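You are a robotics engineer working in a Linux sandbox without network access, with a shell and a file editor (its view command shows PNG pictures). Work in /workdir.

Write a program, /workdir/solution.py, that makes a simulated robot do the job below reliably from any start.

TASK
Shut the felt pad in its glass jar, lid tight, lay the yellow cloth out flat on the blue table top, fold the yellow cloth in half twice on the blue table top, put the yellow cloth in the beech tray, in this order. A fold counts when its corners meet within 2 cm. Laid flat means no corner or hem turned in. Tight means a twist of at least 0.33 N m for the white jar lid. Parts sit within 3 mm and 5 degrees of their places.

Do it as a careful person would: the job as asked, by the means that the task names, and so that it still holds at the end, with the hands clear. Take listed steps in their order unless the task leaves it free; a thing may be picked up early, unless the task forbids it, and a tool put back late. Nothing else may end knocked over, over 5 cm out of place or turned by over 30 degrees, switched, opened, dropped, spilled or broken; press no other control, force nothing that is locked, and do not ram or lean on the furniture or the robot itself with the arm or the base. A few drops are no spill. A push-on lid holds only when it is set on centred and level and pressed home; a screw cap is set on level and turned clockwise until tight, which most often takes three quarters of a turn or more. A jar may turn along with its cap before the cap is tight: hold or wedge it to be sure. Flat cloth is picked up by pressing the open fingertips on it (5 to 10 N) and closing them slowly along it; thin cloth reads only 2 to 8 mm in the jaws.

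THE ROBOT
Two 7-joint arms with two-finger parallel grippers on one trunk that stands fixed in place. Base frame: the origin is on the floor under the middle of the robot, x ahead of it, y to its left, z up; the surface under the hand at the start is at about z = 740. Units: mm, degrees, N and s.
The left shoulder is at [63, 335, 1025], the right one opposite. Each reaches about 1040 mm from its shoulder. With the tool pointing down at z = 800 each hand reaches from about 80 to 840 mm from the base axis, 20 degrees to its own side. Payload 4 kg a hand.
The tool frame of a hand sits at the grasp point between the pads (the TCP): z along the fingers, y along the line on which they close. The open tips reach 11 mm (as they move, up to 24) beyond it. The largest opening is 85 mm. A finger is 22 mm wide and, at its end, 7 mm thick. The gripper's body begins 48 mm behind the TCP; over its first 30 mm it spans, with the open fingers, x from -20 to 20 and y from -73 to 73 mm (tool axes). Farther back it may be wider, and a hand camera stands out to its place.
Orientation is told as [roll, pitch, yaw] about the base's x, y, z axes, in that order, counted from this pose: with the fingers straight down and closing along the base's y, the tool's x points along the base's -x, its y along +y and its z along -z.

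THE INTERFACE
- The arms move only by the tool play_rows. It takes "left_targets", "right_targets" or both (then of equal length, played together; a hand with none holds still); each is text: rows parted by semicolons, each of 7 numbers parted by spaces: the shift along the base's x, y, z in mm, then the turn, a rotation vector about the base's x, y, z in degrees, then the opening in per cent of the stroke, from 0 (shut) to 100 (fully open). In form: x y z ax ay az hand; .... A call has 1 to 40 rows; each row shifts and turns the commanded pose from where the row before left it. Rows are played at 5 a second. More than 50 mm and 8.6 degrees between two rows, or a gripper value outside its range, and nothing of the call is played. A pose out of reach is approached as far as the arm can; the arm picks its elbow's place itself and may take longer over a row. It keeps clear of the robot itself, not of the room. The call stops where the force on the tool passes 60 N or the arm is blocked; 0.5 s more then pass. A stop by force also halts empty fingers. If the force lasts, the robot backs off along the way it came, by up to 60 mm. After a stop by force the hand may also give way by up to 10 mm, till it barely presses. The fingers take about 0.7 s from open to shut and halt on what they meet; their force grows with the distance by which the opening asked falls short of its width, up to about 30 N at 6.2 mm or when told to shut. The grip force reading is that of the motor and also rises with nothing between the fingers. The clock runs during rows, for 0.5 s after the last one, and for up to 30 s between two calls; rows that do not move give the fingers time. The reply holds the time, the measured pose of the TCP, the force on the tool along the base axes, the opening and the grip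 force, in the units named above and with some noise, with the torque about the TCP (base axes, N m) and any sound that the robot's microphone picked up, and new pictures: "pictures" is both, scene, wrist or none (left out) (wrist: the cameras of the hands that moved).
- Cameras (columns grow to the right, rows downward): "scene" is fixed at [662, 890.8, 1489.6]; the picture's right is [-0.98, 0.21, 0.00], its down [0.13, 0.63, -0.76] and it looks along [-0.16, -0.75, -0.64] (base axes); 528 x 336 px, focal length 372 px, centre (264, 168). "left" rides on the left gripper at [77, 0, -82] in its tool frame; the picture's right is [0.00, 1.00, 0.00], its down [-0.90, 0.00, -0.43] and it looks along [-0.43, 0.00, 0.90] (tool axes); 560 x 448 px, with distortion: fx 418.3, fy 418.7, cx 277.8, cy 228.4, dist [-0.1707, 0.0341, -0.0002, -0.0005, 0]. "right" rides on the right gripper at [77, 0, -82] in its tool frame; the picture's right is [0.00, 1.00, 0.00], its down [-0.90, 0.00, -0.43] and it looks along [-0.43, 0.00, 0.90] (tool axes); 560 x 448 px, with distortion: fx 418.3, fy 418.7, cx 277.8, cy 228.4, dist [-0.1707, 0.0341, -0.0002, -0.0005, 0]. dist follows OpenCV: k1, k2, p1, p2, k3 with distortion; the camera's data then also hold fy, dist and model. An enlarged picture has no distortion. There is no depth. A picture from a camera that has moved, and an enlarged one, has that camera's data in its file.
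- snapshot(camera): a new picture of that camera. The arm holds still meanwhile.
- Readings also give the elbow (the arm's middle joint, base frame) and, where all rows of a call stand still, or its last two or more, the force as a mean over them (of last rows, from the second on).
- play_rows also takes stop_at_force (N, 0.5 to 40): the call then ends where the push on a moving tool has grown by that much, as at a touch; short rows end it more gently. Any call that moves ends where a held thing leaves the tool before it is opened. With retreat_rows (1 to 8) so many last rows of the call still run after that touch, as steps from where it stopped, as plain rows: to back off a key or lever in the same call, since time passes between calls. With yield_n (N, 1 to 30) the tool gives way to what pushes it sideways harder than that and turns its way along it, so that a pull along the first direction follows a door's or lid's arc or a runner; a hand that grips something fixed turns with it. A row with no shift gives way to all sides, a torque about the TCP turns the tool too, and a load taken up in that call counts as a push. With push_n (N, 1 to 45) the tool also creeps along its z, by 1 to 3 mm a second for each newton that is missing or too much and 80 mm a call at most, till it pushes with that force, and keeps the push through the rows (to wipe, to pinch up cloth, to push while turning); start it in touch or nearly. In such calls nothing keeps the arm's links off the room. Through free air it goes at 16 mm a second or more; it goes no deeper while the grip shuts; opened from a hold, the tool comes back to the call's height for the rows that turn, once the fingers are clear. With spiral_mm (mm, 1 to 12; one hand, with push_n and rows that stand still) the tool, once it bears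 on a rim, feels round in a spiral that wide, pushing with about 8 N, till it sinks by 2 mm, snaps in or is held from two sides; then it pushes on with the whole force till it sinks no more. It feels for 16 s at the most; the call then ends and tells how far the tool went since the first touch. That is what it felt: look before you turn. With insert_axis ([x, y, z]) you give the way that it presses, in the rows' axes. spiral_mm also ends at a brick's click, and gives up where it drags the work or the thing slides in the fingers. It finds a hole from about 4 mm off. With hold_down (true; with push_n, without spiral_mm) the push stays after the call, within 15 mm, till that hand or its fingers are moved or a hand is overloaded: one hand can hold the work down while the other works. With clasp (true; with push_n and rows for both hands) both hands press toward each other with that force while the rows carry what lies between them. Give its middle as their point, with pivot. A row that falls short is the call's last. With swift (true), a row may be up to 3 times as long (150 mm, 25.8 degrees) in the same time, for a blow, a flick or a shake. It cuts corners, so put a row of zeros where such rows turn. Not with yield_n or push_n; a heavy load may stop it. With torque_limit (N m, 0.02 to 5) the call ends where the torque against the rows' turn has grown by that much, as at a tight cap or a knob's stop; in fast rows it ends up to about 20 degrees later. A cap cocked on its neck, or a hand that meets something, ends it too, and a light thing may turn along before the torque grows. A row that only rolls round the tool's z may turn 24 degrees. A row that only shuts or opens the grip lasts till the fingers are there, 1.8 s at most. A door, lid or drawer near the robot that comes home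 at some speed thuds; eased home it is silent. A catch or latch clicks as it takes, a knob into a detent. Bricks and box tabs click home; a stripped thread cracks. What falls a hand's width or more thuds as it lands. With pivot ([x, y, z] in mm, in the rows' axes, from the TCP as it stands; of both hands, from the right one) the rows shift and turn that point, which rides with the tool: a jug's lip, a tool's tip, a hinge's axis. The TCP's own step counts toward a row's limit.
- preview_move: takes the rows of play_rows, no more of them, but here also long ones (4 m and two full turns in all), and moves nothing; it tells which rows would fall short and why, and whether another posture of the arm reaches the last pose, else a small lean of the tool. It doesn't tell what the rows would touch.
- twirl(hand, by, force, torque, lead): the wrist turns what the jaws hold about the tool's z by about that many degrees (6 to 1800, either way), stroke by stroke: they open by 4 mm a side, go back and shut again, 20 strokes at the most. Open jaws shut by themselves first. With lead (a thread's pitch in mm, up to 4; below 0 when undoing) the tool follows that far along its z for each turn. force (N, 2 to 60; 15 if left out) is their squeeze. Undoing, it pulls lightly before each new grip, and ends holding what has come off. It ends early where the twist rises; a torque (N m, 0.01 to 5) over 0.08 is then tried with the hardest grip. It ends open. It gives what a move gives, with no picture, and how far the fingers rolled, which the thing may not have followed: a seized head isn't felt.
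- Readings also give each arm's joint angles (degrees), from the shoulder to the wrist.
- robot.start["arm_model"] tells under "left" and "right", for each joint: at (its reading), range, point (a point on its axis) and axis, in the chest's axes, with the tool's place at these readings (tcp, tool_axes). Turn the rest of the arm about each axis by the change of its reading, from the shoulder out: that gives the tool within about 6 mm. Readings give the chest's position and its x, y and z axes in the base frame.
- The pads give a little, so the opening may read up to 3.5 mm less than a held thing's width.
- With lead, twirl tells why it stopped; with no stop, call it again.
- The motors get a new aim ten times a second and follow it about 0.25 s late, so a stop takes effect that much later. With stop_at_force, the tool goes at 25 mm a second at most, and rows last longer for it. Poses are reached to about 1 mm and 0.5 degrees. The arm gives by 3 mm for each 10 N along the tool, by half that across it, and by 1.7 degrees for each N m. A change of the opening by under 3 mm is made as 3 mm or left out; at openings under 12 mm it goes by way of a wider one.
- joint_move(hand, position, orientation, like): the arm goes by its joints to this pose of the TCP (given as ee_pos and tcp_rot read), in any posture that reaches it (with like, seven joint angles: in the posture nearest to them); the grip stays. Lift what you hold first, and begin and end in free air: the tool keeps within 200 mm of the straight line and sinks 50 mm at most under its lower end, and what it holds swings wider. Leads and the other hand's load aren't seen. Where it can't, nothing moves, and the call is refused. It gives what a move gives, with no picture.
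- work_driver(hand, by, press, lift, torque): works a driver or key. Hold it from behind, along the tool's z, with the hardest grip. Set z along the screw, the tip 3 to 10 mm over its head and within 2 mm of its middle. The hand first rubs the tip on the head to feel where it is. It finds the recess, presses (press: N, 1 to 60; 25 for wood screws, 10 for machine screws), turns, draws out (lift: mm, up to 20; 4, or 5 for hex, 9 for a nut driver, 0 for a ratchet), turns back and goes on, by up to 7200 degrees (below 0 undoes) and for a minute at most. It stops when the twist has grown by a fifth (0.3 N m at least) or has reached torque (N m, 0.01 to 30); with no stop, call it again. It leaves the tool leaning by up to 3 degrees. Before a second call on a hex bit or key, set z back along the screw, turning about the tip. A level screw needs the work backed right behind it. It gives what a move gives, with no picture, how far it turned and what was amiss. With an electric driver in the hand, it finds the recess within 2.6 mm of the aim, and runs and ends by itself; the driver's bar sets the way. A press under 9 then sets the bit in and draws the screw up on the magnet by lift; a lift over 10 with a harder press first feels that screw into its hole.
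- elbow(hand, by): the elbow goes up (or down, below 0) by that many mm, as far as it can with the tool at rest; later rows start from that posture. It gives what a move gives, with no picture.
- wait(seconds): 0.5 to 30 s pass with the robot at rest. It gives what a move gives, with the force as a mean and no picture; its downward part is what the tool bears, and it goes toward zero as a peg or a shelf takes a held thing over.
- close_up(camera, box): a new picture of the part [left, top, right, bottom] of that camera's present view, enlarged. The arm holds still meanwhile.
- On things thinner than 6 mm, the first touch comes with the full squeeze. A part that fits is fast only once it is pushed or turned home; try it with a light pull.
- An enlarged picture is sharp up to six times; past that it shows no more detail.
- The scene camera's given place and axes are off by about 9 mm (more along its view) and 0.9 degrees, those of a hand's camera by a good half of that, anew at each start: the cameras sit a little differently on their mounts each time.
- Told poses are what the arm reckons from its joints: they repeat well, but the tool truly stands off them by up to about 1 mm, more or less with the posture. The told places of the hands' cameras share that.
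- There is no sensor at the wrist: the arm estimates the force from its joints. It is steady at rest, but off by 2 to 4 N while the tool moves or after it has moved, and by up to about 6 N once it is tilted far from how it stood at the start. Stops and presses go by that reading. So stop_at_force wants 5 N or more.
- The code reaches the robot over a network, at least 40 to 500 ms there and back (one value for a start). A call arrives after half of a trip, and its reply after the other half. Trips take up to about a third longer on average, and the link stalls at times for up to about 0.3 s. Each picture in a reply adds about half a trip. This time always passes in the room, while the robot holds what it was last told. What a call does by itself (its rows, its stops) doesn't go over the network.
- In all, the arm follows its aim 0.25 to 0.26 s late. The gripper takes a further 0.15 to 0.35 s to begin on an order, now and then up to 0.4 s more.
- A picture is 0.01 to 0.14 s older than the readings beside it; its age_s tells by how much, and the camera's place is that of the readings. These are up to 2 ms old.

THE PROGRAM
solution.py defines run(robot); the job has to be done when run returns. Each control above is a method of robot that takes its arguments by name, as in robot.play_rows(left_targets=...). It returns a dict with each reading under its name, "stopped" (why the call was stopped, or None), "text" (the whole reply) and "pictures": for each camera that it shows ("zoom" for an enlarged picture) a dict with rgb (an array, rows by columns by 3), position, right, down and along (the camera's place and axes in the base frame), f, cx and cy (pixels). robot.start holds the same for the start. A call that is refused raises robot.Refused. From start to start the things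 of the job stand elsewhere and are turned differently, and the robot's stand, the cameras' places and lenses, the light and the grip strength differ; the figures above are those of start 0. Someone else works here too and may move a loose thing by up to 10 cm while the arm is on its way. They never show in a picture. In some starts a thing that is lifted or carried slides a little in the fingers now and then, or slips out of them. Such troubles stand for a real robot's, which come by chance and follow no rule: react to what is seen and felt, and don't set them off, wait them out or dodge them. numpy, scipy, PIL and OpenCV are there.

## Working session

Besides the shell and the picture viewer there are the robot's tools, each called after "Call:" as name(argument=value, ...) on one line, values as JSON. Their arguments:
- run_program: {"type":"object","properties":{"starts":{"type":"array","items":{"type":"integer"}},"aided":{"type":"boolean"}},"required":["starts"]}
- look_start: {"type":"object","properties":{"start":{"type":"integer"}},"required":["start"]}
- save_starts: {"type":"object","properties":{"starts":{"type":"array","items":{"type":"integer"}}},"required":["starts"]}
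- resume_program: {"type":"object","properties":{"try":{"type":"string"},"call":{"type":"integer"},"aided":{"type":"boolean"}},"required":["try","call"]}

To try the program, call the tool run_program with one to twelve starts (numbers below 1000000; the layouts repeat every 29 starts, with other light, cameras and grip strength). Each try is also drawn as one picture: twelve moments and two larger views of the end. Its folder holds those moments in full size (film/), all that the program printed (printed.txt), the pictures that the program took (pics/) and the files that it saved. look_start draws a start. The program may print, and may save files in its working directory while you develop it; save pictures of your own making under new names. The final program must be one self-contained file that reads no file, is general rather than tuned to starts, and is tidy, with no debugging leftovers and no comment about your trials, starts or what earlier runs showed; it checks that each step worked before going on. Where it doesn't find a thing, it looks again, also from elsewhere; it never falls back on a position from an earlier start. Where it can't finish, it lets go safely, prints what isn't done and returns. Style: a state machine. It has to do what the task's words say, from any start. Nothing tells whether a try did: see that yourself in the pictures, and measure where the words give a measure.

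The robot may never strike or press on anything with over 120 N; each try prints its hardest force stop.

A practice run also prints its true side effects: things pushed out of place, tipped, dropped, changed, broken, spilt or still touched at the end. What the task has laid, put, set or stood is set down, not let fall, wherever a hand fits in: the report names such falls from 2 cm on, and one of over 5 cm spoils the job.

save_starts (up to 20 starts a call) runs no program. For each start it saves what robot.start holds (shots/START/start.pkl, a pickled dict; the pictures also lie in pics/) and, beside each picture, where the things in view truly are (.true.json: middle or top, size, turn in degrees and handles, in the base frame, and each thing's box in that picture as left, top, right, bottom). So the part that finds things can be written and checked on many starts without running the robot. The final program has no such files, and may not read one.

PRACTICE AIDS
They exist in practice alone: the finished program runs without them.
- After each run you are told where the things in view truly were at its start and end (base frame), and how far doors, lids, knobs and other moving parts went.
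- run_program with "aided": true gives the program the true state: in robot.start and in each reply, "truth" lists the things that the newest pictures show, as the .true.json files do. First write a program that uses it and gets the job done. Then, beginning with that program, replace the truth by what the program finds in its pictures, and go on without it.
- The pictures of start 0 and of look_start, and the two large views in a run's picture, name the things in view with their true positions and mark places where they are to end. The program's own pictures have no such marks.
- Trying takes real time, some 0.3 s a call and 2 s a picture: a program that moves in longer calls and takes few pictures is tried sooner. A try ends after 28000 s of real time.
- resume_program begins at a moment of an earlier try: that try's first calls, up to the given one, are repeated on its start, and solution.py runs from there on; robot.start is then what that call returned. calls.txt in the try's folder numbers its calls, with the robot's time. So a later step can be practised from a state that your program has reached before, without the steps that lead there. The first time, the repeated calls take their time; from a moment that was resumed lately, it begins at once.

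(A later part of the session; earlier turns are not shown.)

```bash
cd /workdir && cat src/g_cloth.py
```

```text
# ---------------------------------------------------------------- the cloth

PRESS = {1: 8.0, 2: 9.1, 4: 15.0}  # the force with which the fingertips are set on so many layers
TWO_LAYERS = 3.25  # the jaws read more than this on a ridge of two layers
TENT = 45.0  # how high one hand raises these for the other to catch them
PEEKAT = lambda cloth, tag: None


def is_flat(outline, rippled=False):
    """Whether the outline is that of the whole cloth, with no corner or hem turned in; it may be allowed a ripple."""
    corners = outline.corners()
    rim = [xy for k in range(4) for xy in np.linspace(corners[k - 1], corners[k], 9)]
    lacks = np.tile(FLAT, 2) - sides_of(corners)
    full = outline.share > 0.975 and lacks.max() < 18.5 if rippled else outline.share > 0.988 and lacks.max() < 14.5
    return bool(outline.whole and full and lacks.min() > -11.0 and lacks[::2].mean() < 16.0
                and min(map(outline.depth, corners)) > -8.0 and min(map(outline.depth, rim)) > -9.5)


@dataclass
class Fold:
    """Folded cloth: the way that its last crease faces, and on which sides of that (1 is left) its own corners lie."""
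    crease: np.ndarray
    sides: tuple

    def stacks(self, corners):
        """Which of these four corners of the outline are those where the cloth's own corners meet."""
        return [int((corners @ (side * left_of(self.crease) - self.crease)).argmax()) for side in self.sides]

    def lags(self, outline):
        """For each stack: its corner, the two ways along the outline from there, and how far short the top layer ends."""
        corners = outline.corners()
        for k in self.stacks(corners):
            ways = units(corners[[k - 1, k - 3]] - corners[k])
            yield corners[k], ways, np.array([outline.shortfall(corners[k], *pair) for pair in (ways, ways[::-1])]) @ ways

    def miss(self, outline):
        """Roughly by how much the corners miss each other, told by the area that the cloth covers, by the tips that
        stand out, and by where the top layer ends."""
        return max(500.0 * abs(outline.share * 4 / len(self.sides) - 1.015),
                   *(max(0.9 * outline.stagger(corner), norm(lag) + 4.0) for corner, _, lag in self.lags(outline)))


def dog_ears(outline):
    """The corners that are turned in, of a cloth that lies almost flat."""
    corners = outline.corners()
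    ways = [unit(unit(corners[k - 1] - corners[k]) + unit(corners[k - 3] - corners[k])) for k in range(4)]
    return [Corner(xy, left_of(inward), inward, inset=0.0, exact=True) for xy, inward in zip(corners, ways)
            if outline.share > 0.9 and outline.depth(xy) < -5.5]


def edge_corner(outline, index, sense, chord):
    along = unit(outline.way(index, sense) + chord)
    return Corner(outline.points[index], along, sense * left_of(along))


def tip_corner(outline, index):
    inward = turned(outline.way(index, 1), outline.angle(index) / 2)
    return Corner(outline.points[index], turned(inward, 45.0), turned(inward, -45.0), 45.0)


def spreading_choices(outline, table, trail):
    """Pairs of places to take a crumpled cloth by, with their worth and whether the cloth is slack between them.
    Best are the two ends of a whole edge, and of a short one, which leaves the cloth lying handy for its first fold;
    next come a square corner and a point far along its edge, last any two tips.
    What trailed in the last lay hung free, so its corners are true ones, and single."""
    points, count = outline.points, len(outline.points)
    tips = [i for i in outline.tips() if table.margin(points[i]) > 0.0]
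    square = {i: np.exp(-((outline.angle(i) - 90.0) / 22.0) ** 2) for i in tips}
    fresh = {i: np.clip(1.0 - ((points[i] - points) @ trail).max() / 220.0, 0.0, 1.0) if trail is not None else 0.0 for i in tips}
    for i in tips:
        fresh[i] = max(fresh[i], np.clip((cdist(points[[i]], points).max() - norm(CLOTH) + 16.0) / 10.0, 0.0, 1.0))
    for i, j in itertools.permutations(tips, 2):
        chord, arc = points[j] - points[i], outline.stretch(i, 1, 0.0, 2.0 * ((j - i) % count))
        bow = np.abs((arc - points[i]) @ left_of(unit(chord))).max()
        if CLOTH[1] - 55.0 < norm(chord) < CLOTH[0] + 14.0 and bow < 45.0:
            keen = np.interp(outline.share, [0.6, 0.85], [1.0, 2.5])
            short = np.abs(CLOTH - 5.0 - norm(chord)).min()
            worth = 2.4 + square[i] + square[j] + keen * (0.7 * (fresh[i] + fresh[j]) - short / 60.0) - bow / 50.0
            worth += np.interp(outline.share, [0.95, 0.98], [0.5, 3.0]) * (norm(chord) < FLAT.mean())
            yield worth, [edge_corner(outline, i, 1, unit(chord)), edge_corner(outline, j, -1, -unit(chord))], False
    for i, sense in itertools.product(tips, (1, -1)):
        end = (i + sense * int(outline.straight(i, sense) / 2)) % count
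        length = norm(points[end] - points[i])
        flap = np.radians(np.clip(2.0 * outline.angle(end) - 180.0, 1.0, 90.0))
        length = min(length, CLOTH[1]) - 15.0 - max(0.0, min((CLOTH.mean() - length) * np.cos(flap), HEM / np.tan(flap)))
        if length > 150.0 and outline.share < 0.8:
            far = (i + sense * int(length / 2)) % count
            chord = unit(points[far] - points[i])
            yield (square[i] * (0.8 + 1.5 * length / CLOTH[0] + fresh[i]),
                   [edge_corner(outline, i, sense, chord), edge_corner(outline, far, -sense, -chord)], False)
    for i, j in itertools.combinations(tips, 2):
        apart = norm(points[i] - points[j])
        if 175.0 < apart < 400.0:
            worth = 0.3 + 0.3 * (square[i] + square[j]) + 0.4 * (square[i] * fresh[i] + square[j] * fresh[j])
            yield worth, [tip_corner(outline, i), tip_corner(outline, j)], True


class ClothWork:
    """Pinches the cloth up, lets it hang, and lays it down again: flat, folded, or in the tray."""

    def __init__(self, cell):
        self.cell, self.arms = cell, cell.arms
        self.chance = np.random.default_rng(1)
        self.trail = None
        self.shares, self.pulled, self.swept, self.slid = [], [], False, False
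        self.folded = self.expected = None
        self.deeper = 0.0

    def zone(self):
        """The free part of the top, between the jar at its left end and the tray."""
        cell, top = self.cell, self.cell.top
        left = max([-top.half[0] + 30.0] + [top.local(xy)[0] + 68.0 for disc, xy in cell.places.items() if disc is SHUT_JAR])
        right = top.local(cell.tray.corners)[:, 0].min() - 12.0
        left = min(left, right - 425.0)
        return Patch(top.point((left + right) / 2, 0.0), top.u, np.array([(right - left) / 2, top.half[1] - 22.0]))

    @cached_property
    def edge_costs(self):
        return edge_costs(self.cell.table(), self.zone())

    def look(self, level=TOP + 2.0):
        cell = self.cell
        near = next(xy for xy in (self.expected, cell.outline and cell.outline.middle, self.zone().centre) if xy is not None)
        self.expected = None
        return cell.look_at_cloth(near, level, closely=bool(self.folded))

    def rehearse(self, route):
        """Whether the robot itself finds that the hands can go from rest along this route, and back."""
        cell, top = self.cell, self.cell.top
        cell.retire()
        return self.arms.can_play({side: top.way(side, self.arms.pose(side), first.raised(70.0), PINCH)
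                                   + [Step(poses[side]) for poses in route] + top.way(side, route[-1][side], top.rest(side))[:2]
                                   for side, first in route[0].items()})

    def pick(self, plans):
        """The first of the plans that passes its rehearsal, or None. No way to take the cloth up is tried over twice."""
        tried = []
        for plan in itertools.islice(plans, 40):
            if tried.count(id(plan.lift)) < 2 and len(tried) < 8:
                tried.append(id(plan.lift))
                if self.rehearse([plan.carry.holds, *plan.lift, *plan.run]):
                    return plan
        return None

    def plan(self, outline, corners, lay):
        """The best way to lay the cloth. Unless that is to leave it flat, its trailing edge has to be handy for the next."""
        def onward(plan):
            cost = np.interp(bearing(-plan.lane.way), *self.edge_costs, period=360.0)
            return cost * plan.flipped if lay.whole else 0.5 * max(0.0, cost - 220.0)

        return self.pick(plans_to_lay(self.cell.table(), self.zone(), outline, corners, lay, onward))

    def set_on(self, poses, gap):
        """Takes the hands to just above these poses on the cloth."""
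        if not self.cell.travel({side: pose.raised(70.0) for side, pose in poses.items()}, gap):
            raise Trouble("the hands can't get to the cloth")
        self.arms.go({side: [Step(pose.raised(12.0), speed=150.0)] for side, pose in poses.items()}, tolerance=12.0)

    def press(self, holds, force=PRESS[1]):
        """Presses the open fingertips down on the cloth. Returns the reading that stands for this force."""
        arms = self.arms
        free = {side: arms.force(side)[2] for side in holds}
        push = force + float(np.clip(max(free.values()), 0.0, 5.0)) * (force > 9.0)
        for rows in (9, 4, 4):
            arms.play({side: [Step(rows=rows)] for side in holds}, push_n=push, insert_axis=DOWN)
            if all(arms.force(side)[2] > min(push - 1.5, free[side] + force - 2.5) for side in holds):
                break
        return push

    def gather(self, holds, force):
        """Presses the open fingertips on the cloth and closes them along it, which raises a ridge between them."""
        arms = self.arms
        push = self.press(holds, force) + 1.0
        arms.play({side: [Step(hold.gathered(arms.pose(side), 14.0), 14.0, rows=6, ramp=True), Step(rows=2)]
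                   for side, hold in holds.items()}, push_n=push, insert_axis=DOWN)
        PEEKAT(self, 'half')
        return push

    def clamp(self, sides, push, enough):
        """Shuts the fingers on the ridge: as the hand eases off the top, or with a push that keeps all layers in."""
        arms = self.arms
        if push:
            arms.play({side: [Step(gap=0.0), Step(rows=5)] for side in sides}, push_n=push, insert_axis=DOWN)
            self.squeeze(sides, enough, push_n=push, insert_axis=DOWN)
        else:
            arms.play({side: [Step(gap=0.0), Step(arms.pose(side).raised(5.0), rows=3), Step(rows=2)] for side in sides})
        self.squeeze(sides, enough)
        PEEKAT(self, 'shut')

    def squeeze(self, sides, enough, **pushing):
        """The fingers halt on bunched cloth, which then gives way; they are eased and shut again till they are firm,
        or till their gap is small enough."""
        arms = self.arms
        for _ in range(2 if pushing else 3):
            slack = [side for side in sides if arms.grip(side) < 17.0 and arms.gap(side) > enough]
            if slack:
                arms.play({side: [Step(gap=max(4.0, arms.gap(side) + 1.0)), Step(gap=0.0),
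                                  Step(rows=3) if pushing else Step(arms.pose(side).raised(1.5), rows=2)] for side in slack}, **pushing)

    def catch(self, holds):
        """The inner one of two layers may be wedged out of the jaws. A hand that feels only one opens again,
        and shuts on the tent into which the other hand raises them both."""
        arms = self.arms
        low = {side: arms.pose(side).raised(6.0) for side in holds}
        for side in sorted(holds, key=lambda side: not holds[side].corner.loose):
            if arms.gap(side) < TWO_LAYERS:
                foot = low[side].shifted(8.0 * unit(low[OTHER[side]].p - low[side].p))
                arms.play({OTHER[side]: [Step(low[OTHER[side]].raised(TENT), speed=60.0)],
                           side: [Step(foot, speed=60.0), Step(gap=PINCH, rows=3, ramp=True), Step(rows=2),
                                  Step(gap=20.0, rows=2, ramp=True), Step(gap=0.0, rows=5)]})
                PEEKAT(self, 'caught')

    def pinch(self, holds):
        """Takes hold of the cloth. Several layers are pressed till the fingers are shut, unless that stalls them."""
        layers = max(hold.corner.layers for hold in holds.values())
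        self.set_on(holds, PINCH)
        push = self.gather(holds, PRESS[layers])
        self.clamp(holds, push * (layers > 1 and max(map(self.arms.gap, holds)) < 35.0), 7.0 * (layers == 2))
        if layers == 2:
            self.catch(holds)
        self.deeper = 0.0 if self.holds_all(holds) else (self.deeper + 5.0) % 15.0
        if not self.holds_all(holds):
            self.release({side: -hold.closing for side, hold in holds.items()})
            raise Trouble("the fingers caught no cloth")

    def holds_all(self, holds):
        return all(self.arms.gap(side) > 1.2 for side in holds)

    def follow(self, route, speed):
        """Goes along a route with the cloth; a hand that loses it on the way goes on all the same."""
        ways = {side: [Step(poses[side], speed=speed) for poses in route] for side in route[0]}
        for _ in range(3):
            stopped = self.arms.play(ways)
            if not stopped:
                return
            if "left the tool" not in stopped:
                break
            side = next(iter(ways))
            gaps = [norm(step.pose.p - self.arms.pose(side).p) for step in ways[side] if step.pose]
            ways = {side: way[int(np.argmin(gaps)):] for side, way in ways.items()}
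        raise Trouble(stopped)

    def release(self, outward, opening=PINCH, strokes=None):
        """Opens the fingers on the top with the inner one still, so that the outer one strokes the hem out."""
        arms = self.arms
        arms.play({side: [Step(rows=4)] for side in outward}, push_n=4.0, insert_axis=DOWN)
        shrunk = tip_length(0.0) - tip_length(opening)
        arms.play({side: [Step(arms.pose(side).shifted(at(way * opening / 2, 0.0) + shrunk * arms.pose(side).axes[:, 2]),
                               opening, rows=6, ramp=True), Step(rows=2)] for side, way in outward.items()},
                  push_n=4.0, insert_axis=DOWN)
        PEEKAT(self, 'opened')
        if strokes:
            arms.play({side: [Step(arms.pose(side).shifted(at(shift, 0.0)), speed=30.0), Step(rows=1)] for side, shift in strokes.items()},
                      push_n=6.0, insert_axis=DOWN)
        arms.play({side: [Step(arms.pose(side).raised(70.0), speed=150.0)] for side in outward})

    def slip_off(self, sides):
        """Opens leaning fingers a little, the lower one staying where it is, and draws them back off the fold."""
        ways = {}
        for side in sides:
            pose = self.arms.pose(side)
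            opened = pose.shifted(pose.axes[:, 1] * np.sign(pose.axes[2, 1]) * 10.0)
            clear = opened.shifted(-50.0 * pose.axes[:, 2])
            ways[side] = [Step(opened, 24.0, rows=4, ramp=True), Step(rows=2), Step(clear, speed=50.0), Step(clear.raised(50.0))]
        self.arms.play(ways)
        PEEKAT(self, 'opened')

    def stretch(self, plan):
        """Moves the hands apart till the cloth is taut between them; returns the way down for that span."""
        carry, lay, arms = plan.carry, plan.lay, self.arms
        height = TOP + lay.tail + 70.0
        wide = replace(carry, spread=lay.span / carry.span)
        out = np.diff([carry.points(plan.hub)["left"], wide.points(plan.hub)["left"]], axis=0)[0]
        leans = wide.poses(wide.points(plan.hub), height)
        self.follow([{side: leans[side].shifted(at(out * k, 0.0)) for side, k in zip(SIDES, (-1, 1))}], 200.0)
        arms.play({side: [Step(leans[side], speed=20.0)] for side in SIDES}, stop_at_force=5.0)
        tips = [arms.pose(side).p + arms.pose(side).axes @ carry.holds[side].tip for side in SIDES]
        carry.spread = (norm(tips[0] - tips[1]) - 4.0) / carry.span
        lanes = [plan.lane, *sorted((lane for lane in lay.lanes(carry.table) if lane.way @ plan.lane.way > 0.9),
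                                    key=lambda lane: norm(lane.edge - plan.lane.edge))]
        shifts = np.outer([0.0, 1.0, -1.0], unit(out) * (lay.span - carry.span * carry.spread) / 2)
        runs = (carry.run(replace(lane, start=lane.start + shift, edge=lane.edge + shift), lay) for lane in lanes for shift in shifts)
        return next(filter(self.can_follow, itertools.islice(filter(None, runs), 5)), None) or self.narrowed(plan)

    def narrowed(self, plan):
        """The plan's own way down, with the hands drawn together to the span that the cloth allows."""
        inward = turned(plan.carry.holds["right"].point - plan.carry.middle, plan.carry.turn) * (plan.wide.spread - plan.carry.spread)
        run = [{"left": poses["left"].shifted(at(inward, 0.0)), "right": poses["right"].shifted(at(-inward, 0.0))} for poses in plan.run]
        if not self.can_follow(run):
            raise Trouble("the cloth can't be laid at this span")
        return run

    def can_follow(self, route):
        return self.arms.can_play({side: [Step(poses[side]) for poses in route] for side in route[0]})

    def lay_down(self, plan):
        """Takes the cloth up and lays it out along the plan's lane."""
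        carry, lane = plan.carry, plan.lane
        self.pinch(carry.holds)
        self.folded = None
        self.follow(plan.lift, 220.0)
        run = self.stretch(plan) if plan.lay.span > carry.span > 0.0 and not plan.lay.folding else plan.run
        if plan.lay.whole and not lane.over_edge:
            detour = carry.iron(plan.hub, lane, plan.lay)
            if detour and self.can_follow(detour):
                self.follow(detour, 160.0)
        self.follow(run[:1], 180.0)
        self.arms.call("wait", seconds=0.8)
        PEEKAT(self, 'hung')
        self.follow(run[1:4], 110.0 if plan.lay.folding else 160.0)
        PEEKAT(self, 'glide')
        self.follow(run[4:], 60.0)
        PEEKAT(self, 'landed')
        if plan.lay.folding:
            self.slip_off(carry.holds)
        else:
            strokes = {side: 15.0 * lane.way + 10.0 * unit(turned(hold.point - carry.middle, carry.turn))
                       for side, hold in carry.holds.items()}
            self.release({side: -turned(hold.closing, carry.turn) for side, hold in carry.holds.items()},
                         PINCH, plan.lay.whole and strokes)
        self.trail, self.expected = lane.way, lane.edge + lane.way * plan.lay.length / 2
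        self.pulled, self.swept, self.slid = [] if plan.lay.whole else [1.0], False, False

    def touch(self, offers, shift):
        """Presses shut fingertips on the cloth, in the cheapest pose from which they can go by `shift`. Returns the hand, or None."""
        for poses in sorted(offers, key=cost_of):
            (side, pose), = poses.items()
            if self.rehearse([poses, {side: pose.shifted(at(shift, 0.0))}]):
                self.set_on(poses, 0.0)
                self.press(poses)
                return side
        return None

    def sweep(self, corners, outline):
        """Opens the fingers on the cloth at each of the corners, so that the outer one strokes a dog-ear out."""
        for corner in corners:
            offers = [{side: replace(hold.gathered(hold, 0.0), cost=hold.cost) for side, hold in holds.items()}
                      for holds in pinches(self.cell.table(), [corner], outline, 1.0)]
            side = self.touch(offers, -35.0 * corner.inward)
            if side:
                self.release({side: -corner.inward}, 70.0)

    def pull(self, outline):
        """Pulls a pleat out between the two hands; the one on the hem presses lightly, to slip when the cloth is taut.
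        Tells whether that was done."""
        arms = self.arms
        for poses, light, mover, stroke in itertools.islice(pulls(self.cell.table(), self.zone(), outline, self.trail), 6):
            if self.rehearse([poses, {**poses, mover: poses[mover].shifted(stroke)}]):
                self.set_on(poses, 0.0)
                pushes = {light: self.press(poses, 7.0), OTHER[light]: 17.0}
                arms.play({OTHER[mover]: [Step(rows=4)]}, push_n=pushes[OTHER[mover]], insert_axis=DOWN, hold_down=True)
                arms.play({mover: [Step(rows=3), Step(arms.pose(mover).shifted(stroke), speed=40.0), Step(rows=1)]},
                          push_n=pushes[mover], insert_axis=DOWN)
                arms.play({side: [Step(arms.pose(side).raised(70.0), speed=150.0)] for side in poses})
                return True
        return False

    def touch_up(self, outline):
        """Sets right cloth that lies mostly open, without taking it up: it is drawn in if it hangs over the front edge,
        it is pulled for as long as that gains something, and its corners are swept once. Tells whether anything was done."""
        top = self.cell.top
        depths = top.local(outline.points)[:, 1]
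        room = top.half[1] - 25.0 - depths.max()
        if outline.share > 0.5 and depths.min() < -top.half[1] - 8.0 and room > 25.0 and not self.slid:
            self.slid = True
            if self.slide(outline, top.v * min(room, 100.0)):
                return True
        if self.trail is not None and outline.share > max([0.7, *self.pulled]) + 0.008:
            self.pulled.append(outline.share)
            if self.pull(outline):
                return True
        if dog_ears(outline) and not self.swept:
            self.swept = True
            self.sweep(dog_ears(outline), outline)
            return True
        return False

    def handy_shift(self, outline):
        """The shift that takes the cloth to where it can best be pinched for a fold; None if it can't be anywhere."""
        table, zone, crease = self.cell.table(), self.zone(), self.folded.crease if self.folded else None
        places, found = zone.local(outline.points), []
        for u, v in itertools.product(*np.linspace(-zone.half - 8.0 - places.min(0), zone.half + 8.0 - places.max(0), 5).T):
            shift = u * zone.u + v * zone.v
            moved = Outline(outline.points + shift)
            for holds in pinches(table, middle_line(moved.corners(), crease), moved, 1.0) if norm(shift) > 20.0 else ():
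                found.append((cost_of(holds) + 0.1 * norm(moved.middle - zone.centre), shift))
        return min(found, key=lambda item: item[0])[1] if found else None

    def stroke(self, spot, shift, rise=0.0):
        """Shifts the uppermost cloth at a spot, which lies `rise` above the top, with a fingertip. Tells whether that was done."""
        table = self.cell.table()
        found = (table.choose({side: [pose.raised(rise) for pose in fingertip_offers(table, side, spot, shift)]}) for side in SIDES)
        side = self.touch(filter(None, found), shift)
        if side:
            goal = self.arms.pose(side).shifted(at(shift, 0.0))
            self.arms.play({side: [Step(goal, speed=60.0, rows=5), Step(rows=2), Step(goal.raised(70.0), speed=150.0)]})
        return bool(side)

    def slide(self, outline, shift):
        """Draws the cloth over the top by its leading edge. Tells whether that was done."""
        way = unit(shift)
        done = self.stroke(outline.points[(units(outline.points - outline.middle) @ way).argmax()] - 23.0 * way, shift)
        self.expected = outline.middle + shift * done
        return done

    def smooth(self, outline):
        """Strokes the top layer of the folded cloth out to its corner, if it ends short of it. Tells whether that was done."""
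        corner, ways, lag = next(self.folded.lags(outline))
        return 10.0 < norm(lag) < 42.0 and self.stroke(corner + lag + 25.0 * ways.sum(0), 2.0 * unit(lag) - lag, outline.level - TOP)

    def lay_best(self, outline, choices, deeper=0.0):
        """Lays the cloth out by the best of these choices, taking it so much further in. Tells whether there was a way."""
        zone, plans = self.zone(), []
        for worth, corners, slack in sorted(choices, key=lambda choice: -choice[0])[:14]:
            if plans and (len(plans) > 2 or worth < max(plan[0] for plan in plans)):
                break
            apart = norm(corners[0].point - corners[1].point)
            whole = apart > CLOTH[1] - (60.0 if outline.share > 0.55 else 28.0) and not slack
            outer = (14.0 if whole and outline.share > 0.7 else 7.0) + 1.4 * deeper
            corners = [replace(corner, inset=corner.inset + deeper, outer=outer) for corner in corners]
            for span in (370.0, 290.0) if slack else (TAUT, 0.0) if whole else (0.0,):
                lay = whole_lay(zone, corners, span) if whole else Lay(
                    zone, CLOTH[0], min(max(apart, span) + 70.0, 390.0), outer + HEM - 7.0, span, 0.3 if slack else 1.0)
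                plan = self.plan(outline, corners, lay)
                if plan:
                    plans.append((worth - plan.cost / 130.0, plan))
                    break
        if plans:
            self.lay_down(max(plans)[1])
        return bool(plans)

    def spread_out(self, outline):
        """One round of opening the cloth up. After a round that gained nothing it is taken further in, where the fingers
        get only its top layer; after several, it is shaken up by one tip."""
        self.shares.append(outline.share)
        near_misses = sum(share > 0.85 for share in self.shares)
        idle = [len(self.shares) > n and max(self.shares[-n:]) < min(self.shares[-n - 1] + 0.04, 0.8) for n in (1, 4)]
        whim = 2.5 if near_misses > 3 and outline.share > 0.85 else 0.3
        choices = [(worth + self.chance.uniform(0.0, whim if worth > 2.6 else 0.3), corners, slack)
                   for worth, corners, slack in spreading_choices(outline, self.cell.table(), self.trail)]
        if near_misses > 8 or idle[1] or not self.lay_best(outline, choices, self.deeper or 12.0 * idle[0]):
            self.drag(outline, self.chance.permutation(outline.tips()), self.deeper)

    def unfold(self, outline):
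        """Opens the cloth again by the side that is opposite the last crease; a light pinch gets only its top layer."""
        corners = outline.corners()
        stacks = corners[self.folded.stacks(corners)]
        ends = max((side_corners(corners, k) for k in range(4)), key=lambda ends: ends[0].inward @ self.folded.crease)
        self.shares.clear()
        if not self.lay_best(outline, [(0.0, ends, False)], 8.0 + self.deeper):
            self.drag(outline, sorted(outline.tips(), key=lambda i: cdist(outline.points[[i]], stacks).min()), 14.0)

    def drag(self, outline, tips, deeper):
        """Lifts the cloth with one hand by the first of these tips that can be had, and lays it along the front."""
        table, zone = self.cell.table(), self.zone()
        front = Patch(zone.point(0.0, -50.0), zone.u, zone.half - [0.0, 50.0])
        self.shares.clear()
        for index in tips:
            corner = tip_corner(outline, index)
            corner = replace(corner, inset=corner.inset + deeper, outer=corner.outer + deeper)
            plan = table.margin(corner.point) > -25.0 and self.plan(outline, [corner], Lay(front, CLOTH[0], 200.0, fussy=0.2))
            if plan:
                return self.lay_down(plan)
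        raise Trouble("no part of the cloth can be pinched")

    def shove(self, outline):
        """Takes the tip of the heap that lies nearest to the small things over to the heap's far side."""
        cell = self.cell
        things = np.array(list(cell.places.values()))
        zone = self.zone()
        back = Patch(zone.point(zone.half[0] - 120.0, 60.0), zone.u, np.array([120.0, zone.half[1] - 60.0]))
        for index in sorted(outline.tips(), key=lambda i: cdist(outline.points[i:i + 1], things).min()):
            corners = [tip_corner(outline, index)]
            plan = self.pick(plans_to_lay(cell.table(), zone, outline, corners, Lay(back, 200.0, 150.0, fussy=0.2)))
            if plan:
                return self.lay_down(plan)
        raise Trouble("the cloth can't be got out of the way")

    def fold(self, outline):
        """Lifts the cloth by both ends of its middle line, so that the halves hang evenly, and lays it down so.
        The lower half takes the longer way round the fingers, so it is given a little more. Tells whether there was a way."""
        crease = self.folded.crease if self.folded else None
        plan = self.pick(plans_to_fold(self.cell.table(), self.zone(), self.cell.tray, outline, crease, self.trail))
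        if plan is None:
            return False
        way, turn = plan.lane.way, plan.carry.turn
        plan.carry.holds = {side: hold.shifted(at(turned(-3.0 * way, -turn), 0.0)) for side, hold in plan.carry.holds.items()}
        self.lay_down(plan)
        self.folded = Fold(way, (1, -1) if crease is None else (np.sign(-turned(crease, turn) @ left_of(way)),))
        return True

    def tow(self, outline, tows_from):
        """Takes the folded cloth by its last crease and draws it along. Tells whether there was a way."""
        for holds, route, way in routes_to_tow(self.cell.table(), outline, self.folded.crease, tows_from)[:6]:
            if self.rehearse([holds, *route]):
                self.pinch(holds)
                self.follow(route[:-1], 130.0)
                self.follow(route[-1:], 60.0)
                self.release(dict.fromkeys(holds, way), 34.0)
                self.folded.crease, self.expected = way, next(iter(route[-1].values())).p[:2] - 55.0 * way
                return True
        return False
```

Call:
run_program(starts=[47,134,163,192,250,279,50,108,137,166,253,369], aided=true)

```text
start 47: the program ran to its end; ended at 693 s after 296 calls; force stops 0; side effects: none; picture: runs/079_start47/film.png
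truly, at the start (base frame, mm): glass jar middle [627.0, 198.0, 770.0], turned 30.0 degrees; felt pad middle [692.0, 379.0, 752.0], turned -119.0 degrees; white jar lid middle [562.0, 338.0, 747.0], turned 50.0 degrees; yellow cloth middle [664.0, -6.0, 765.0], its own corners [[647.0, 24.0, 741.0], [545.0, -84.0, 741.0], [741.0, -75.0, 741.0], [822.0, 83.0, 741.0]], 28% lying open; cloth tray top [672.0, -291.0, 746.0], turned -56.0 degrees; beech tray middle [672.0, -291.0, 757.0], turned -56.0 degrees
truly, at the end (base frame, mm): glass jar middle [507.0, 431.0, 770.0], turned -35.0 degrees; white jar lid middle [507.0, 431.0, 796.0], turned 67.0 degrees; yellow cloth middle [691.0, 192.0, 742.0], its own corners [[864.0, 329.0, 743.0], [513.0, 327.0, 741.0], [530.0, 3.0, 741.0], [882.0, 32.0, 741.0]], 84% lying open; blue table top top [700.0, -40.0, 740.0], turned 90.0 degrees; cloth tray top [672.0, -291.0, 746.0], turned -56.0 degrees; short maple divider middle [415.0, 672.0, 769.0], turned -90.0 degrees; short maple divider middle [415.0, 702.0, 769.0], turned -90.0 degrees

start 134: the program ran to its end; ended at 659 s after 243 calls; force stops 0; side effects: none; picture: runs/079_start134/film.png
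truly, at the start (base frame, mm): glass jar middle [627.0, 198.0, 770.0], turned 30.0 degrees; felt pad middle [692.0, 379.0, 752.0], turned -119.0 degrees; white jar lid middle [562.0, 338.0, 747.0], turned 50.0 degrees; yellow cloth middle [664.0, -6.0, 765.0], its own corners [[647.0, 24.0, 741.0], [545.0, -84.0, 741.0], [741.0, -75.0, 741.0], [822.0, 83.0, 741.0]], 28% lying open; cloth tray top [672.0, -291.0, 746.0], turned -56.0 degrees; beech tray middle [672.0, -291.0, 757.0], turned -56.0 degrees
truly, at the end (base frame, mm): glass jar middle [509.0, 422.0, 770.0], turned -35.0 degrees; white jar lid middle [509.0, 422.0, 796.0], turned 68.0 degrees; yellow cloth middle [720.0, 140.0, 750.0], its own corners [[724.0, -6.0, 741.0], [519.0, 65.0, 757.0], [770.0, 273.0, 759.0], [755.0, 227.0, 754.0]], 42% lying open; blue table top top [700.0, -40.0, 740.0], turned 90.0 degrees; cloth tray top [672.0, -291.0, 746.0], turned -56.0 degrees; beech tray middle [672.0, -291.0, 757.0], turned -56.0 degrees

start 163: the program ran to its end; ended at 678 s after 274 calls; force stops 0; side effects: none; picture: runs/079_start163/film.png
truly, at the start (base frame, mm): glass jar middle [626.0, 198.0, 770.0], turned 30.0 degrees; felt pad middle [692.0, 379.0, 752.0], turned -119.0 degrees; white jar lid middle [562.0, 338.0, 747.0], turned 50.0 degrees; yellow cloth middle [664.0, -5.0, 765.0], its own corners [[647.0, 24.0, 741.0], [545.0, -84.0, 741.0], [741.0, -75.0, 741.0], [822.0, 84.0, 741.0]], 28% lying open; cloth tray top [672.0, -291.0, 746.0], turned -56.0 degrees; beech tray middle [672.0, -291.0, 757.0], turned -56.0 degrees
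truly, at the end (base frame, mm): glass jar middle [504.0, 420.0, 770.0], turned -42.0 degrees; white jar lid middle [504.0, 420.0, 796.0], turned 55.0 degrees; yellow cloth middle [683.0, 118.0, 747.0], its own corners [[643.0, 132.0, 745.0], [585.0, 14.0, 743.0], [554.0, 258.0, 741.0], [764.0, 227.0, 744.0]], 42% lying open; blue table top top [700.0, -40.0, 740.0], turned 90.0 degrees; cloth tray top [672.0, -291.0, 746.0], turned -56.0 degrees; beech tray middle [672.0, -291.0, 757.0], turned -56.0 degrees

start 192: the program ran to its end; ended at 771 s after 293 calls; force stops 0; side effects: none; picture: runs/079_start192/film.png
truly, at the start (base frame, mm): glass jar middle [627.0, 198.0, 770.0], turned 30.0 degrees; felt pad middle [692.0, 379.0, 752.0], turned -119.0 degrees; white jar lid middle [562.0, 338.0, 747.0], turned 50.0 degrees; yellow cloth middle [664.0, -6.0, 765.0], its own corners [[647.0, 24.0, 741.0], [545.0, -84.0, 741.0], [741.0, -75.0, 741.0], [822.0, 83.0, 741.0]], 28% lying open; blue table top top [700.0, -40.0, 740.0], turned 90.0 degrees; cloth tray top [672.0, -291.0, 746.0], turned -56.0 degrees; beech tray middle [672.0, -291.0, 757.0], turned -56.0 degrees
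truly, at the end (base frame, mm): glass jar middle [505.0, 421.0, 770.0], turned 37.0 degrees; white jar lid middle [505.0, 421.0, 796.0], turned 133.0 degrees; yellow cloth middle [561.0, 155.0, 749.0], its own corners [[568.0, 288.0, 741.0], [530.0, 239.0, 741.0], [677.0, 212.0, 741.0], [678.0, 220.0, 743.0]], 32% lying open; blue table top top [700.0, -40.0, 740.0], turned 90.0 degrees; cloth tray top [672.0, -291.0, 746.0], turned -56.0 degrees
tighten: the jar has been moved

start 250: the program ran to its end; ended at 719 s after 306 calls; force stops 0; side effects: none; picture: runs/079_start250/film.png
truly, at the start (base frame, mm): glass jar middle [627.0, 198.0, 770.0], turned 30.0 degrees; felt pad middle [692.0, 379.0, 752.0], turned -119.0 degrees; white jar lid middle [562.0, 338.0, 747.0], turned 50.0 degrees; yellow cloth middle [664.0, -6.0, 765.0], its own corners [[647.0, 24.0, 741.0], [545.0, -84.0, 741.0], [741.0, -75.0, 741.0], [822.0, 83.0, 741.0]], 28% lying open; cloth tray top [672.0, -291.0, 746.0], turned -56.0 degrees; beech tray middle [672.0, -291.0, 757.0], turned -56.0 degrees
truly, at the end (base frame, mm): glass jar middle [505.0, 423.0, 770.0], turned -36.0 degrees; white jar lid middle [505.0, 423.0, 796.0], turned 61.0 degrees; yellow cloth middle [687.0, 63.0, 747.0], its own corners [[809.0, 105.0, 748.0], [792.0, 140.0, 746.0], [650.0, 192.0, 741.0], [669.0, 188.0, 741.0]], 32% lying open; blue table top top [700.0, -40.0, 740.0], turned 90.0 degrees; cloth tray top [672.0, -291.0, 746.0], turned -56.0 degrees

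start 279: the program ran to its end; ended at 660 s after 267 calls; force stops 1, the hardest at 60 N; side effects: none; picture: runs/079_start279/film.png
truly, at the start (base frame, mm): glass jar middle [627.0, 198.0, 770.0], turned 30.0 degrees; felt pad middle [692.0, 379.0, 752.0], turned -119.0 degrees; white jar lid middle [562.0, 338.0, 747.0], turned 50.0 degrees; yellow cloth middle [664.0, -6.0, 765.0], its own corners [[647.0, 24.0, 741.0], [545.0, -84.0, 741.0], [741.0, -75.0, 741.0], [822.0, 83.0, 741.0]], 28% lying open; cloth tray top [672.0, -291.0, 746.0], turned -56.0 degrees; beech tray middle [672.0, -291.0, 757.0], turned -56.0 degrees
truly, at the end (base frame, mm): glass jar middle [505.0, 425.0, 770.0], turned 166.0 degrees; white jar lid middle [505.0, 425.0, 796.0], turned -90.0 degrees; yellow cloth middle [567.0, 161.0, 746.0], its own corners [[561.0, 296.0, 741.0], [531.0, 258.0, 741.0], [680.0, 229.0, 741.0], [677.0, 227.0, 743.0]], 31% lying open; blue table top top [700.0, -40.0, 740.0], turned 90.0 degrees; cloth tray top [672.0, -291.0, 746.0], turned -56.0 degrees
flatten: the fingers caught no cloth

start 50: the program ran to its end; ended at 736 s after 285 calls; force stops 0; side effects: none; picture: runs/079_start50/film.png
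truly, at the start (base frame, mm): glass jar middle [657.0, 199.0, 770.0], turned -136.0 degrees; felt pad middle [553.0, 244.0, 752.0], turned 88.0 degrees; white jar lid middle [471.0, 296.0, 747.0], turned -38.0 degrees; yellow cloth middle [478.0, -6.0, 764.0], its own corners [[459.0, -1.0, 741.0], [409.0, -119.0, 741.0], [559.0, -28.0, 758.0], [570.0, 98.0, 741.0]], 21% lying open; blue table top top [500.0, -40.0, 740.0], turned 90.0 degrees; cloth tray top [511.0, -319.0, 746.0], turned -99.0 degrees; beech tray middle [511.0, -319.0, 757.0], turned -99.0 degrees
truly, at the end (base frame, mm): glass jar middle [678.0, 422.0, 770.0], turned 7.0 degrees; white jar lid middle [678.0, 422.0, 796.0], turned 132.0 degrees; yellow cloth middle [579.0, 114.0, 750.0], its own corners [[588.0, 203.0, 741.0], [625.0, 242.0, 741.0], [453.0, 175.0, 757.0], [460.0, 159.0, 754.0]], 32% lying open; blue table top top [500.0, -40.0, 740.0], turned 90.0 degrees; cloth tray top [511.0, -319.0, 746.0], turned -99.0 degrees; beech tray middle [511.0, -319.0, 757.0], turned -99.0 degrees

start 108: the program ran to its end; ended at 664 s after 291 calls; force stops 0; side effects: none; picture: runs/079_start108/film.png
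truly, at the start (base frame, mm): glass jar middle [657.0, 199.0, 770.0], turned -136.0 degrees; felt pad middle [553.0, 245.0, 752.0], turned 88.0 degrees; white jar lid middle [471.0, 296.0, 747.0], turned -38.0 degrees; yellow cloth middle [478.0, -6.0, 764.0], its own corners [[459.0, -1.0, 741.0], [409.0, -118.0, 741.0], [559.0, -28.0, 758.0], [570.0, 99.0, 741.0]], 21% lying open; blue table top top [500.0, -40.0, 740.0], turned 90.0 degrees; cloth tray top [511.0, -319.0, 746.0], turned -99.0 degrees; beech tray middle [511.0, -319.0, 757.0], turned -99.0 degrees
truly, at the end (base frame, mm): glass jar middle [683.0, 430.0, 770.0], turned 62.0 degrees; white jar lid middle [683.0, 430.0, 796.0], turned 137.0 degrees; yellow cloth middle [501.0, 85.0, 741.0], its own corners [[352.0, -116.0, 741.0], [691.0, -87.0, 741.0], [656.0, 282.0, 741.0], [319.0, 253.0, 741.0]], 98% lying open; blue table top top [500.0, -40.0, 740.0], turned 90.0 degrees; cloth tray top [511.0, -319.0, 746.0], turned -99.0 degrees; beech tray middle [511.0, -319.0, 757.0], turned -99.0 degrees; short maple divider middle [215.0, 642.0, 769.0], turned -90.0 degrees

start 137: the program ran to its end; ended at 808 s after 345 calls; force stops 0; side effects: none; picture: runs/079_start137/film.png
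truly, at the start (base frame, mm): glass jar middle [657.0, 199.0, 770.0], turned -136.0 degrees; felt pad middle [553.0, 244.0, 752.0], turned 88.0 degrees; white jar lid middle [471.0, 296.0, 747.0], turned -38.0 degrees; yellow cloth middle [478.0, -6.0, 764.0], its own corners [[459.0, -1.0, 741.0], [409.0, -119.0, 741.0], [559.0, -28.0, 758.0], [570.0, 98.0, 741.0]], 21% lying open; cloth tray top [511.0, -319.0, 746.0], turned -99.0 degrees; beech tray middle [511.0, -319.0, 757.0], turned -99.0 degrees
truly, at the end (base frame, mm): glass jar middle [685.0, 425.0, 770.0], turned -11.0 degrees; white jar lid middle [685.0, 425.0, 796.0], turned 126.0 degrees; yellow cloth middle [508.0, -284.0, 752.0], its own corners [[458.0, -192.0, 747.0], [450.0, -191.0, 780.0], [434.0, -189.0, 760.0], [450.0, -191.0, 759.0]], 26% lying open; blue table top top [500.0, -40.0, 740.0], turned 90.0 degrees; cloth tray top [511.0, -319.0, 746.0], turned -99.0 degrees; red wedge middle [369.0, 735.0, 752.0], turned -90.0 degrees

start 166: the program ran to its end; ended at 675 s after 258 calls; force stops 0; side effects: none; picture: runs/079_start166/film.png
truly, at the start (base frame, mm): glass jar middle [657.0, 199.0, 770.0], turned -136.0 degrees; felt pad middle [553.0, 245.0, 752.0], turned 88.0 degrees; white jar lid middle [471.0, 296.0, 747.0], turned -38.0 degrees; yellow cloth middle [478.0, -6.0, 764.0], its own corners [[459.0, -1.0, 741.0], [409.0, -118.0, 741.0], [559.0, -28.0, 758.0], [570.0, 99.0, 741.0]], 21% lying open; blue table top top [500.0, -40.0, 740.0], turned 90.0 degrees; cloth tray top [511.0, -319.0, 746.0], turned -99.0 degrees; beech tray middle [511.0, -319.0, 757.0], turned -99.0 degrees
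truly, at the end (base frame, mm): glass jar middle [666.0, 418.0, 770.0], turned -127.0 degrees; white jar lid middle [666.0, 418.0, 796.0], turned 56.0 degrees; yellow cloth middle [539.0, 85.0, 744.0], its own corners [[647.0, -102.0, 745.0], [368.0, -96.0, 741.0], [383.0, 280.0, 741.0], [689.0, 236.0, 759.0]], 83% lying open; blue table top top [500.0, -40.0, 740.0], turned 90.0 degrees; cloth tray top [511.0, -319.0, 746.0], turned -99.0 degrees; beech tray middle [511.0, -319.0, 757.0], turned -99.0 degrees

start 253: the program ran to its end; ended at 674 s after 309 calls; force stops 0; side effects: none; picture: runs/079_start253/film.png
truly, at the start (base frame, mm): glass jar middle [657.0, 199.0, 770.0], turned -136.0 degrees; felt pad middle [553.0, 244.0, 752.0], turned 88.0 degrees; white jar lid middle [471.0, 296.0, 747.0], turned -38.0 degrees; yellow cloth middle [478.0, -6.0, 764.0], its own corners [[459.0, -1.0, 741.0], [409.0, -119.0, 741.0], [559.0, -28.0, 758.0], [570.0, 98.0, 741.0]], 21% lying open; blue table top top [500.0, -40.0, 740.0], turned 90.0 degrees; cloth tray top [511.0, -319.0, 746.0], turned -99.0 degrees; beech tray middle [511.0, -319.0, 757.0], turned -99.0 degrees
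truly, at the end (base frame, mm): glass jar middle [664.0, 422.0, 770.0], turned -94.0 degrees; white jar lid middle [664.0, 422.0, 796.0], turned 62.0 degrees; yellow cloth middle [459.0, 101.0, 741.0], its own corners [[642.0, -73.0, 741.0], [650.0, 270.0, 741.0], [283.0, 275.0, 741.0], [269.0, -71.0, 741.0]], 98% lying open; blue table top top [500.0, -40.0, 740.0], turned 90.0 degrees; cloth tray top [511.0, -319.0, 746.0], turned -99.0 degrees; beech tray middle [511.0, -319.0, 757.0], turned -99.0 degrees
flatten: the fingers caught no cloth

start 369: the program ran to its end; ended at 747 s after 299 calls; force stops 0; side effects: none; picture: runs/079_start369/film.png
truly, at the start (base frame, mm): glass jar middle [657.0, 199.0, 770.0], turned -136.0 degrees; felt pad middle [553.0, 245.0, 752.0], turned 88.0 degrees; white jar lid middle [471.0, 296.0, 747.0], turned -38.0 degrees; yellow cloth middle [478.0, -6.0, 764.0], its own corners [[459.0, -1.0, 741.0], [409.0, -118.0, 741.0], [559.0, -28.0, 758.0], [570.0, 99.0, 741.0]], 21% lying open; cloth tray top [511.0, -319.0, 746.0], turned -99.0 degrees; beech tray middle [511.0, -319.0, 757.0], turned -99.0 degrees
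truly, at the end (base frame, mm): glass jar middle [681.0, 432.0, 770.0], turned -52.0 degrees; white jar lid middle [681.0, 432.0, 796.0], turned 103.0 degrees; yellow cloth middle [508.0, -305.0, 749.0], its own corners [[605.0, -229.0, 749.0], [604.0, -226.0, 748.0], [601.0, -239.0, 747.0], [602.0, -230.0, 751.0]], 26% lying open; blue table top top [500.0, -40.0, 740.0], turned 90.0 degrees; cloth tray top [511.0, -319.0, 746.0], turned -99.0 degrees; short maple divider middle [215.0, 642.0, 769.0], turned -90.0 degrees; red wedge middle [369.0, 735.0, 752.0], turned -90.0 degrees; short maple divider middle [215.0, 672.0, 769.0], turned -90.0 degrees; short maple divider middle [215.0, 702.0, 769.0], turned -90.0 degrees; short maple divider middle [215.0, 732.0, 769.0], turned -90.0 degrees; slotted holder middle [215.0, 732.0, 750.0], turned -90.0 degrees; short maple divider middle [215.0, 762.0, 769.0], turned -90.0 degrees
```

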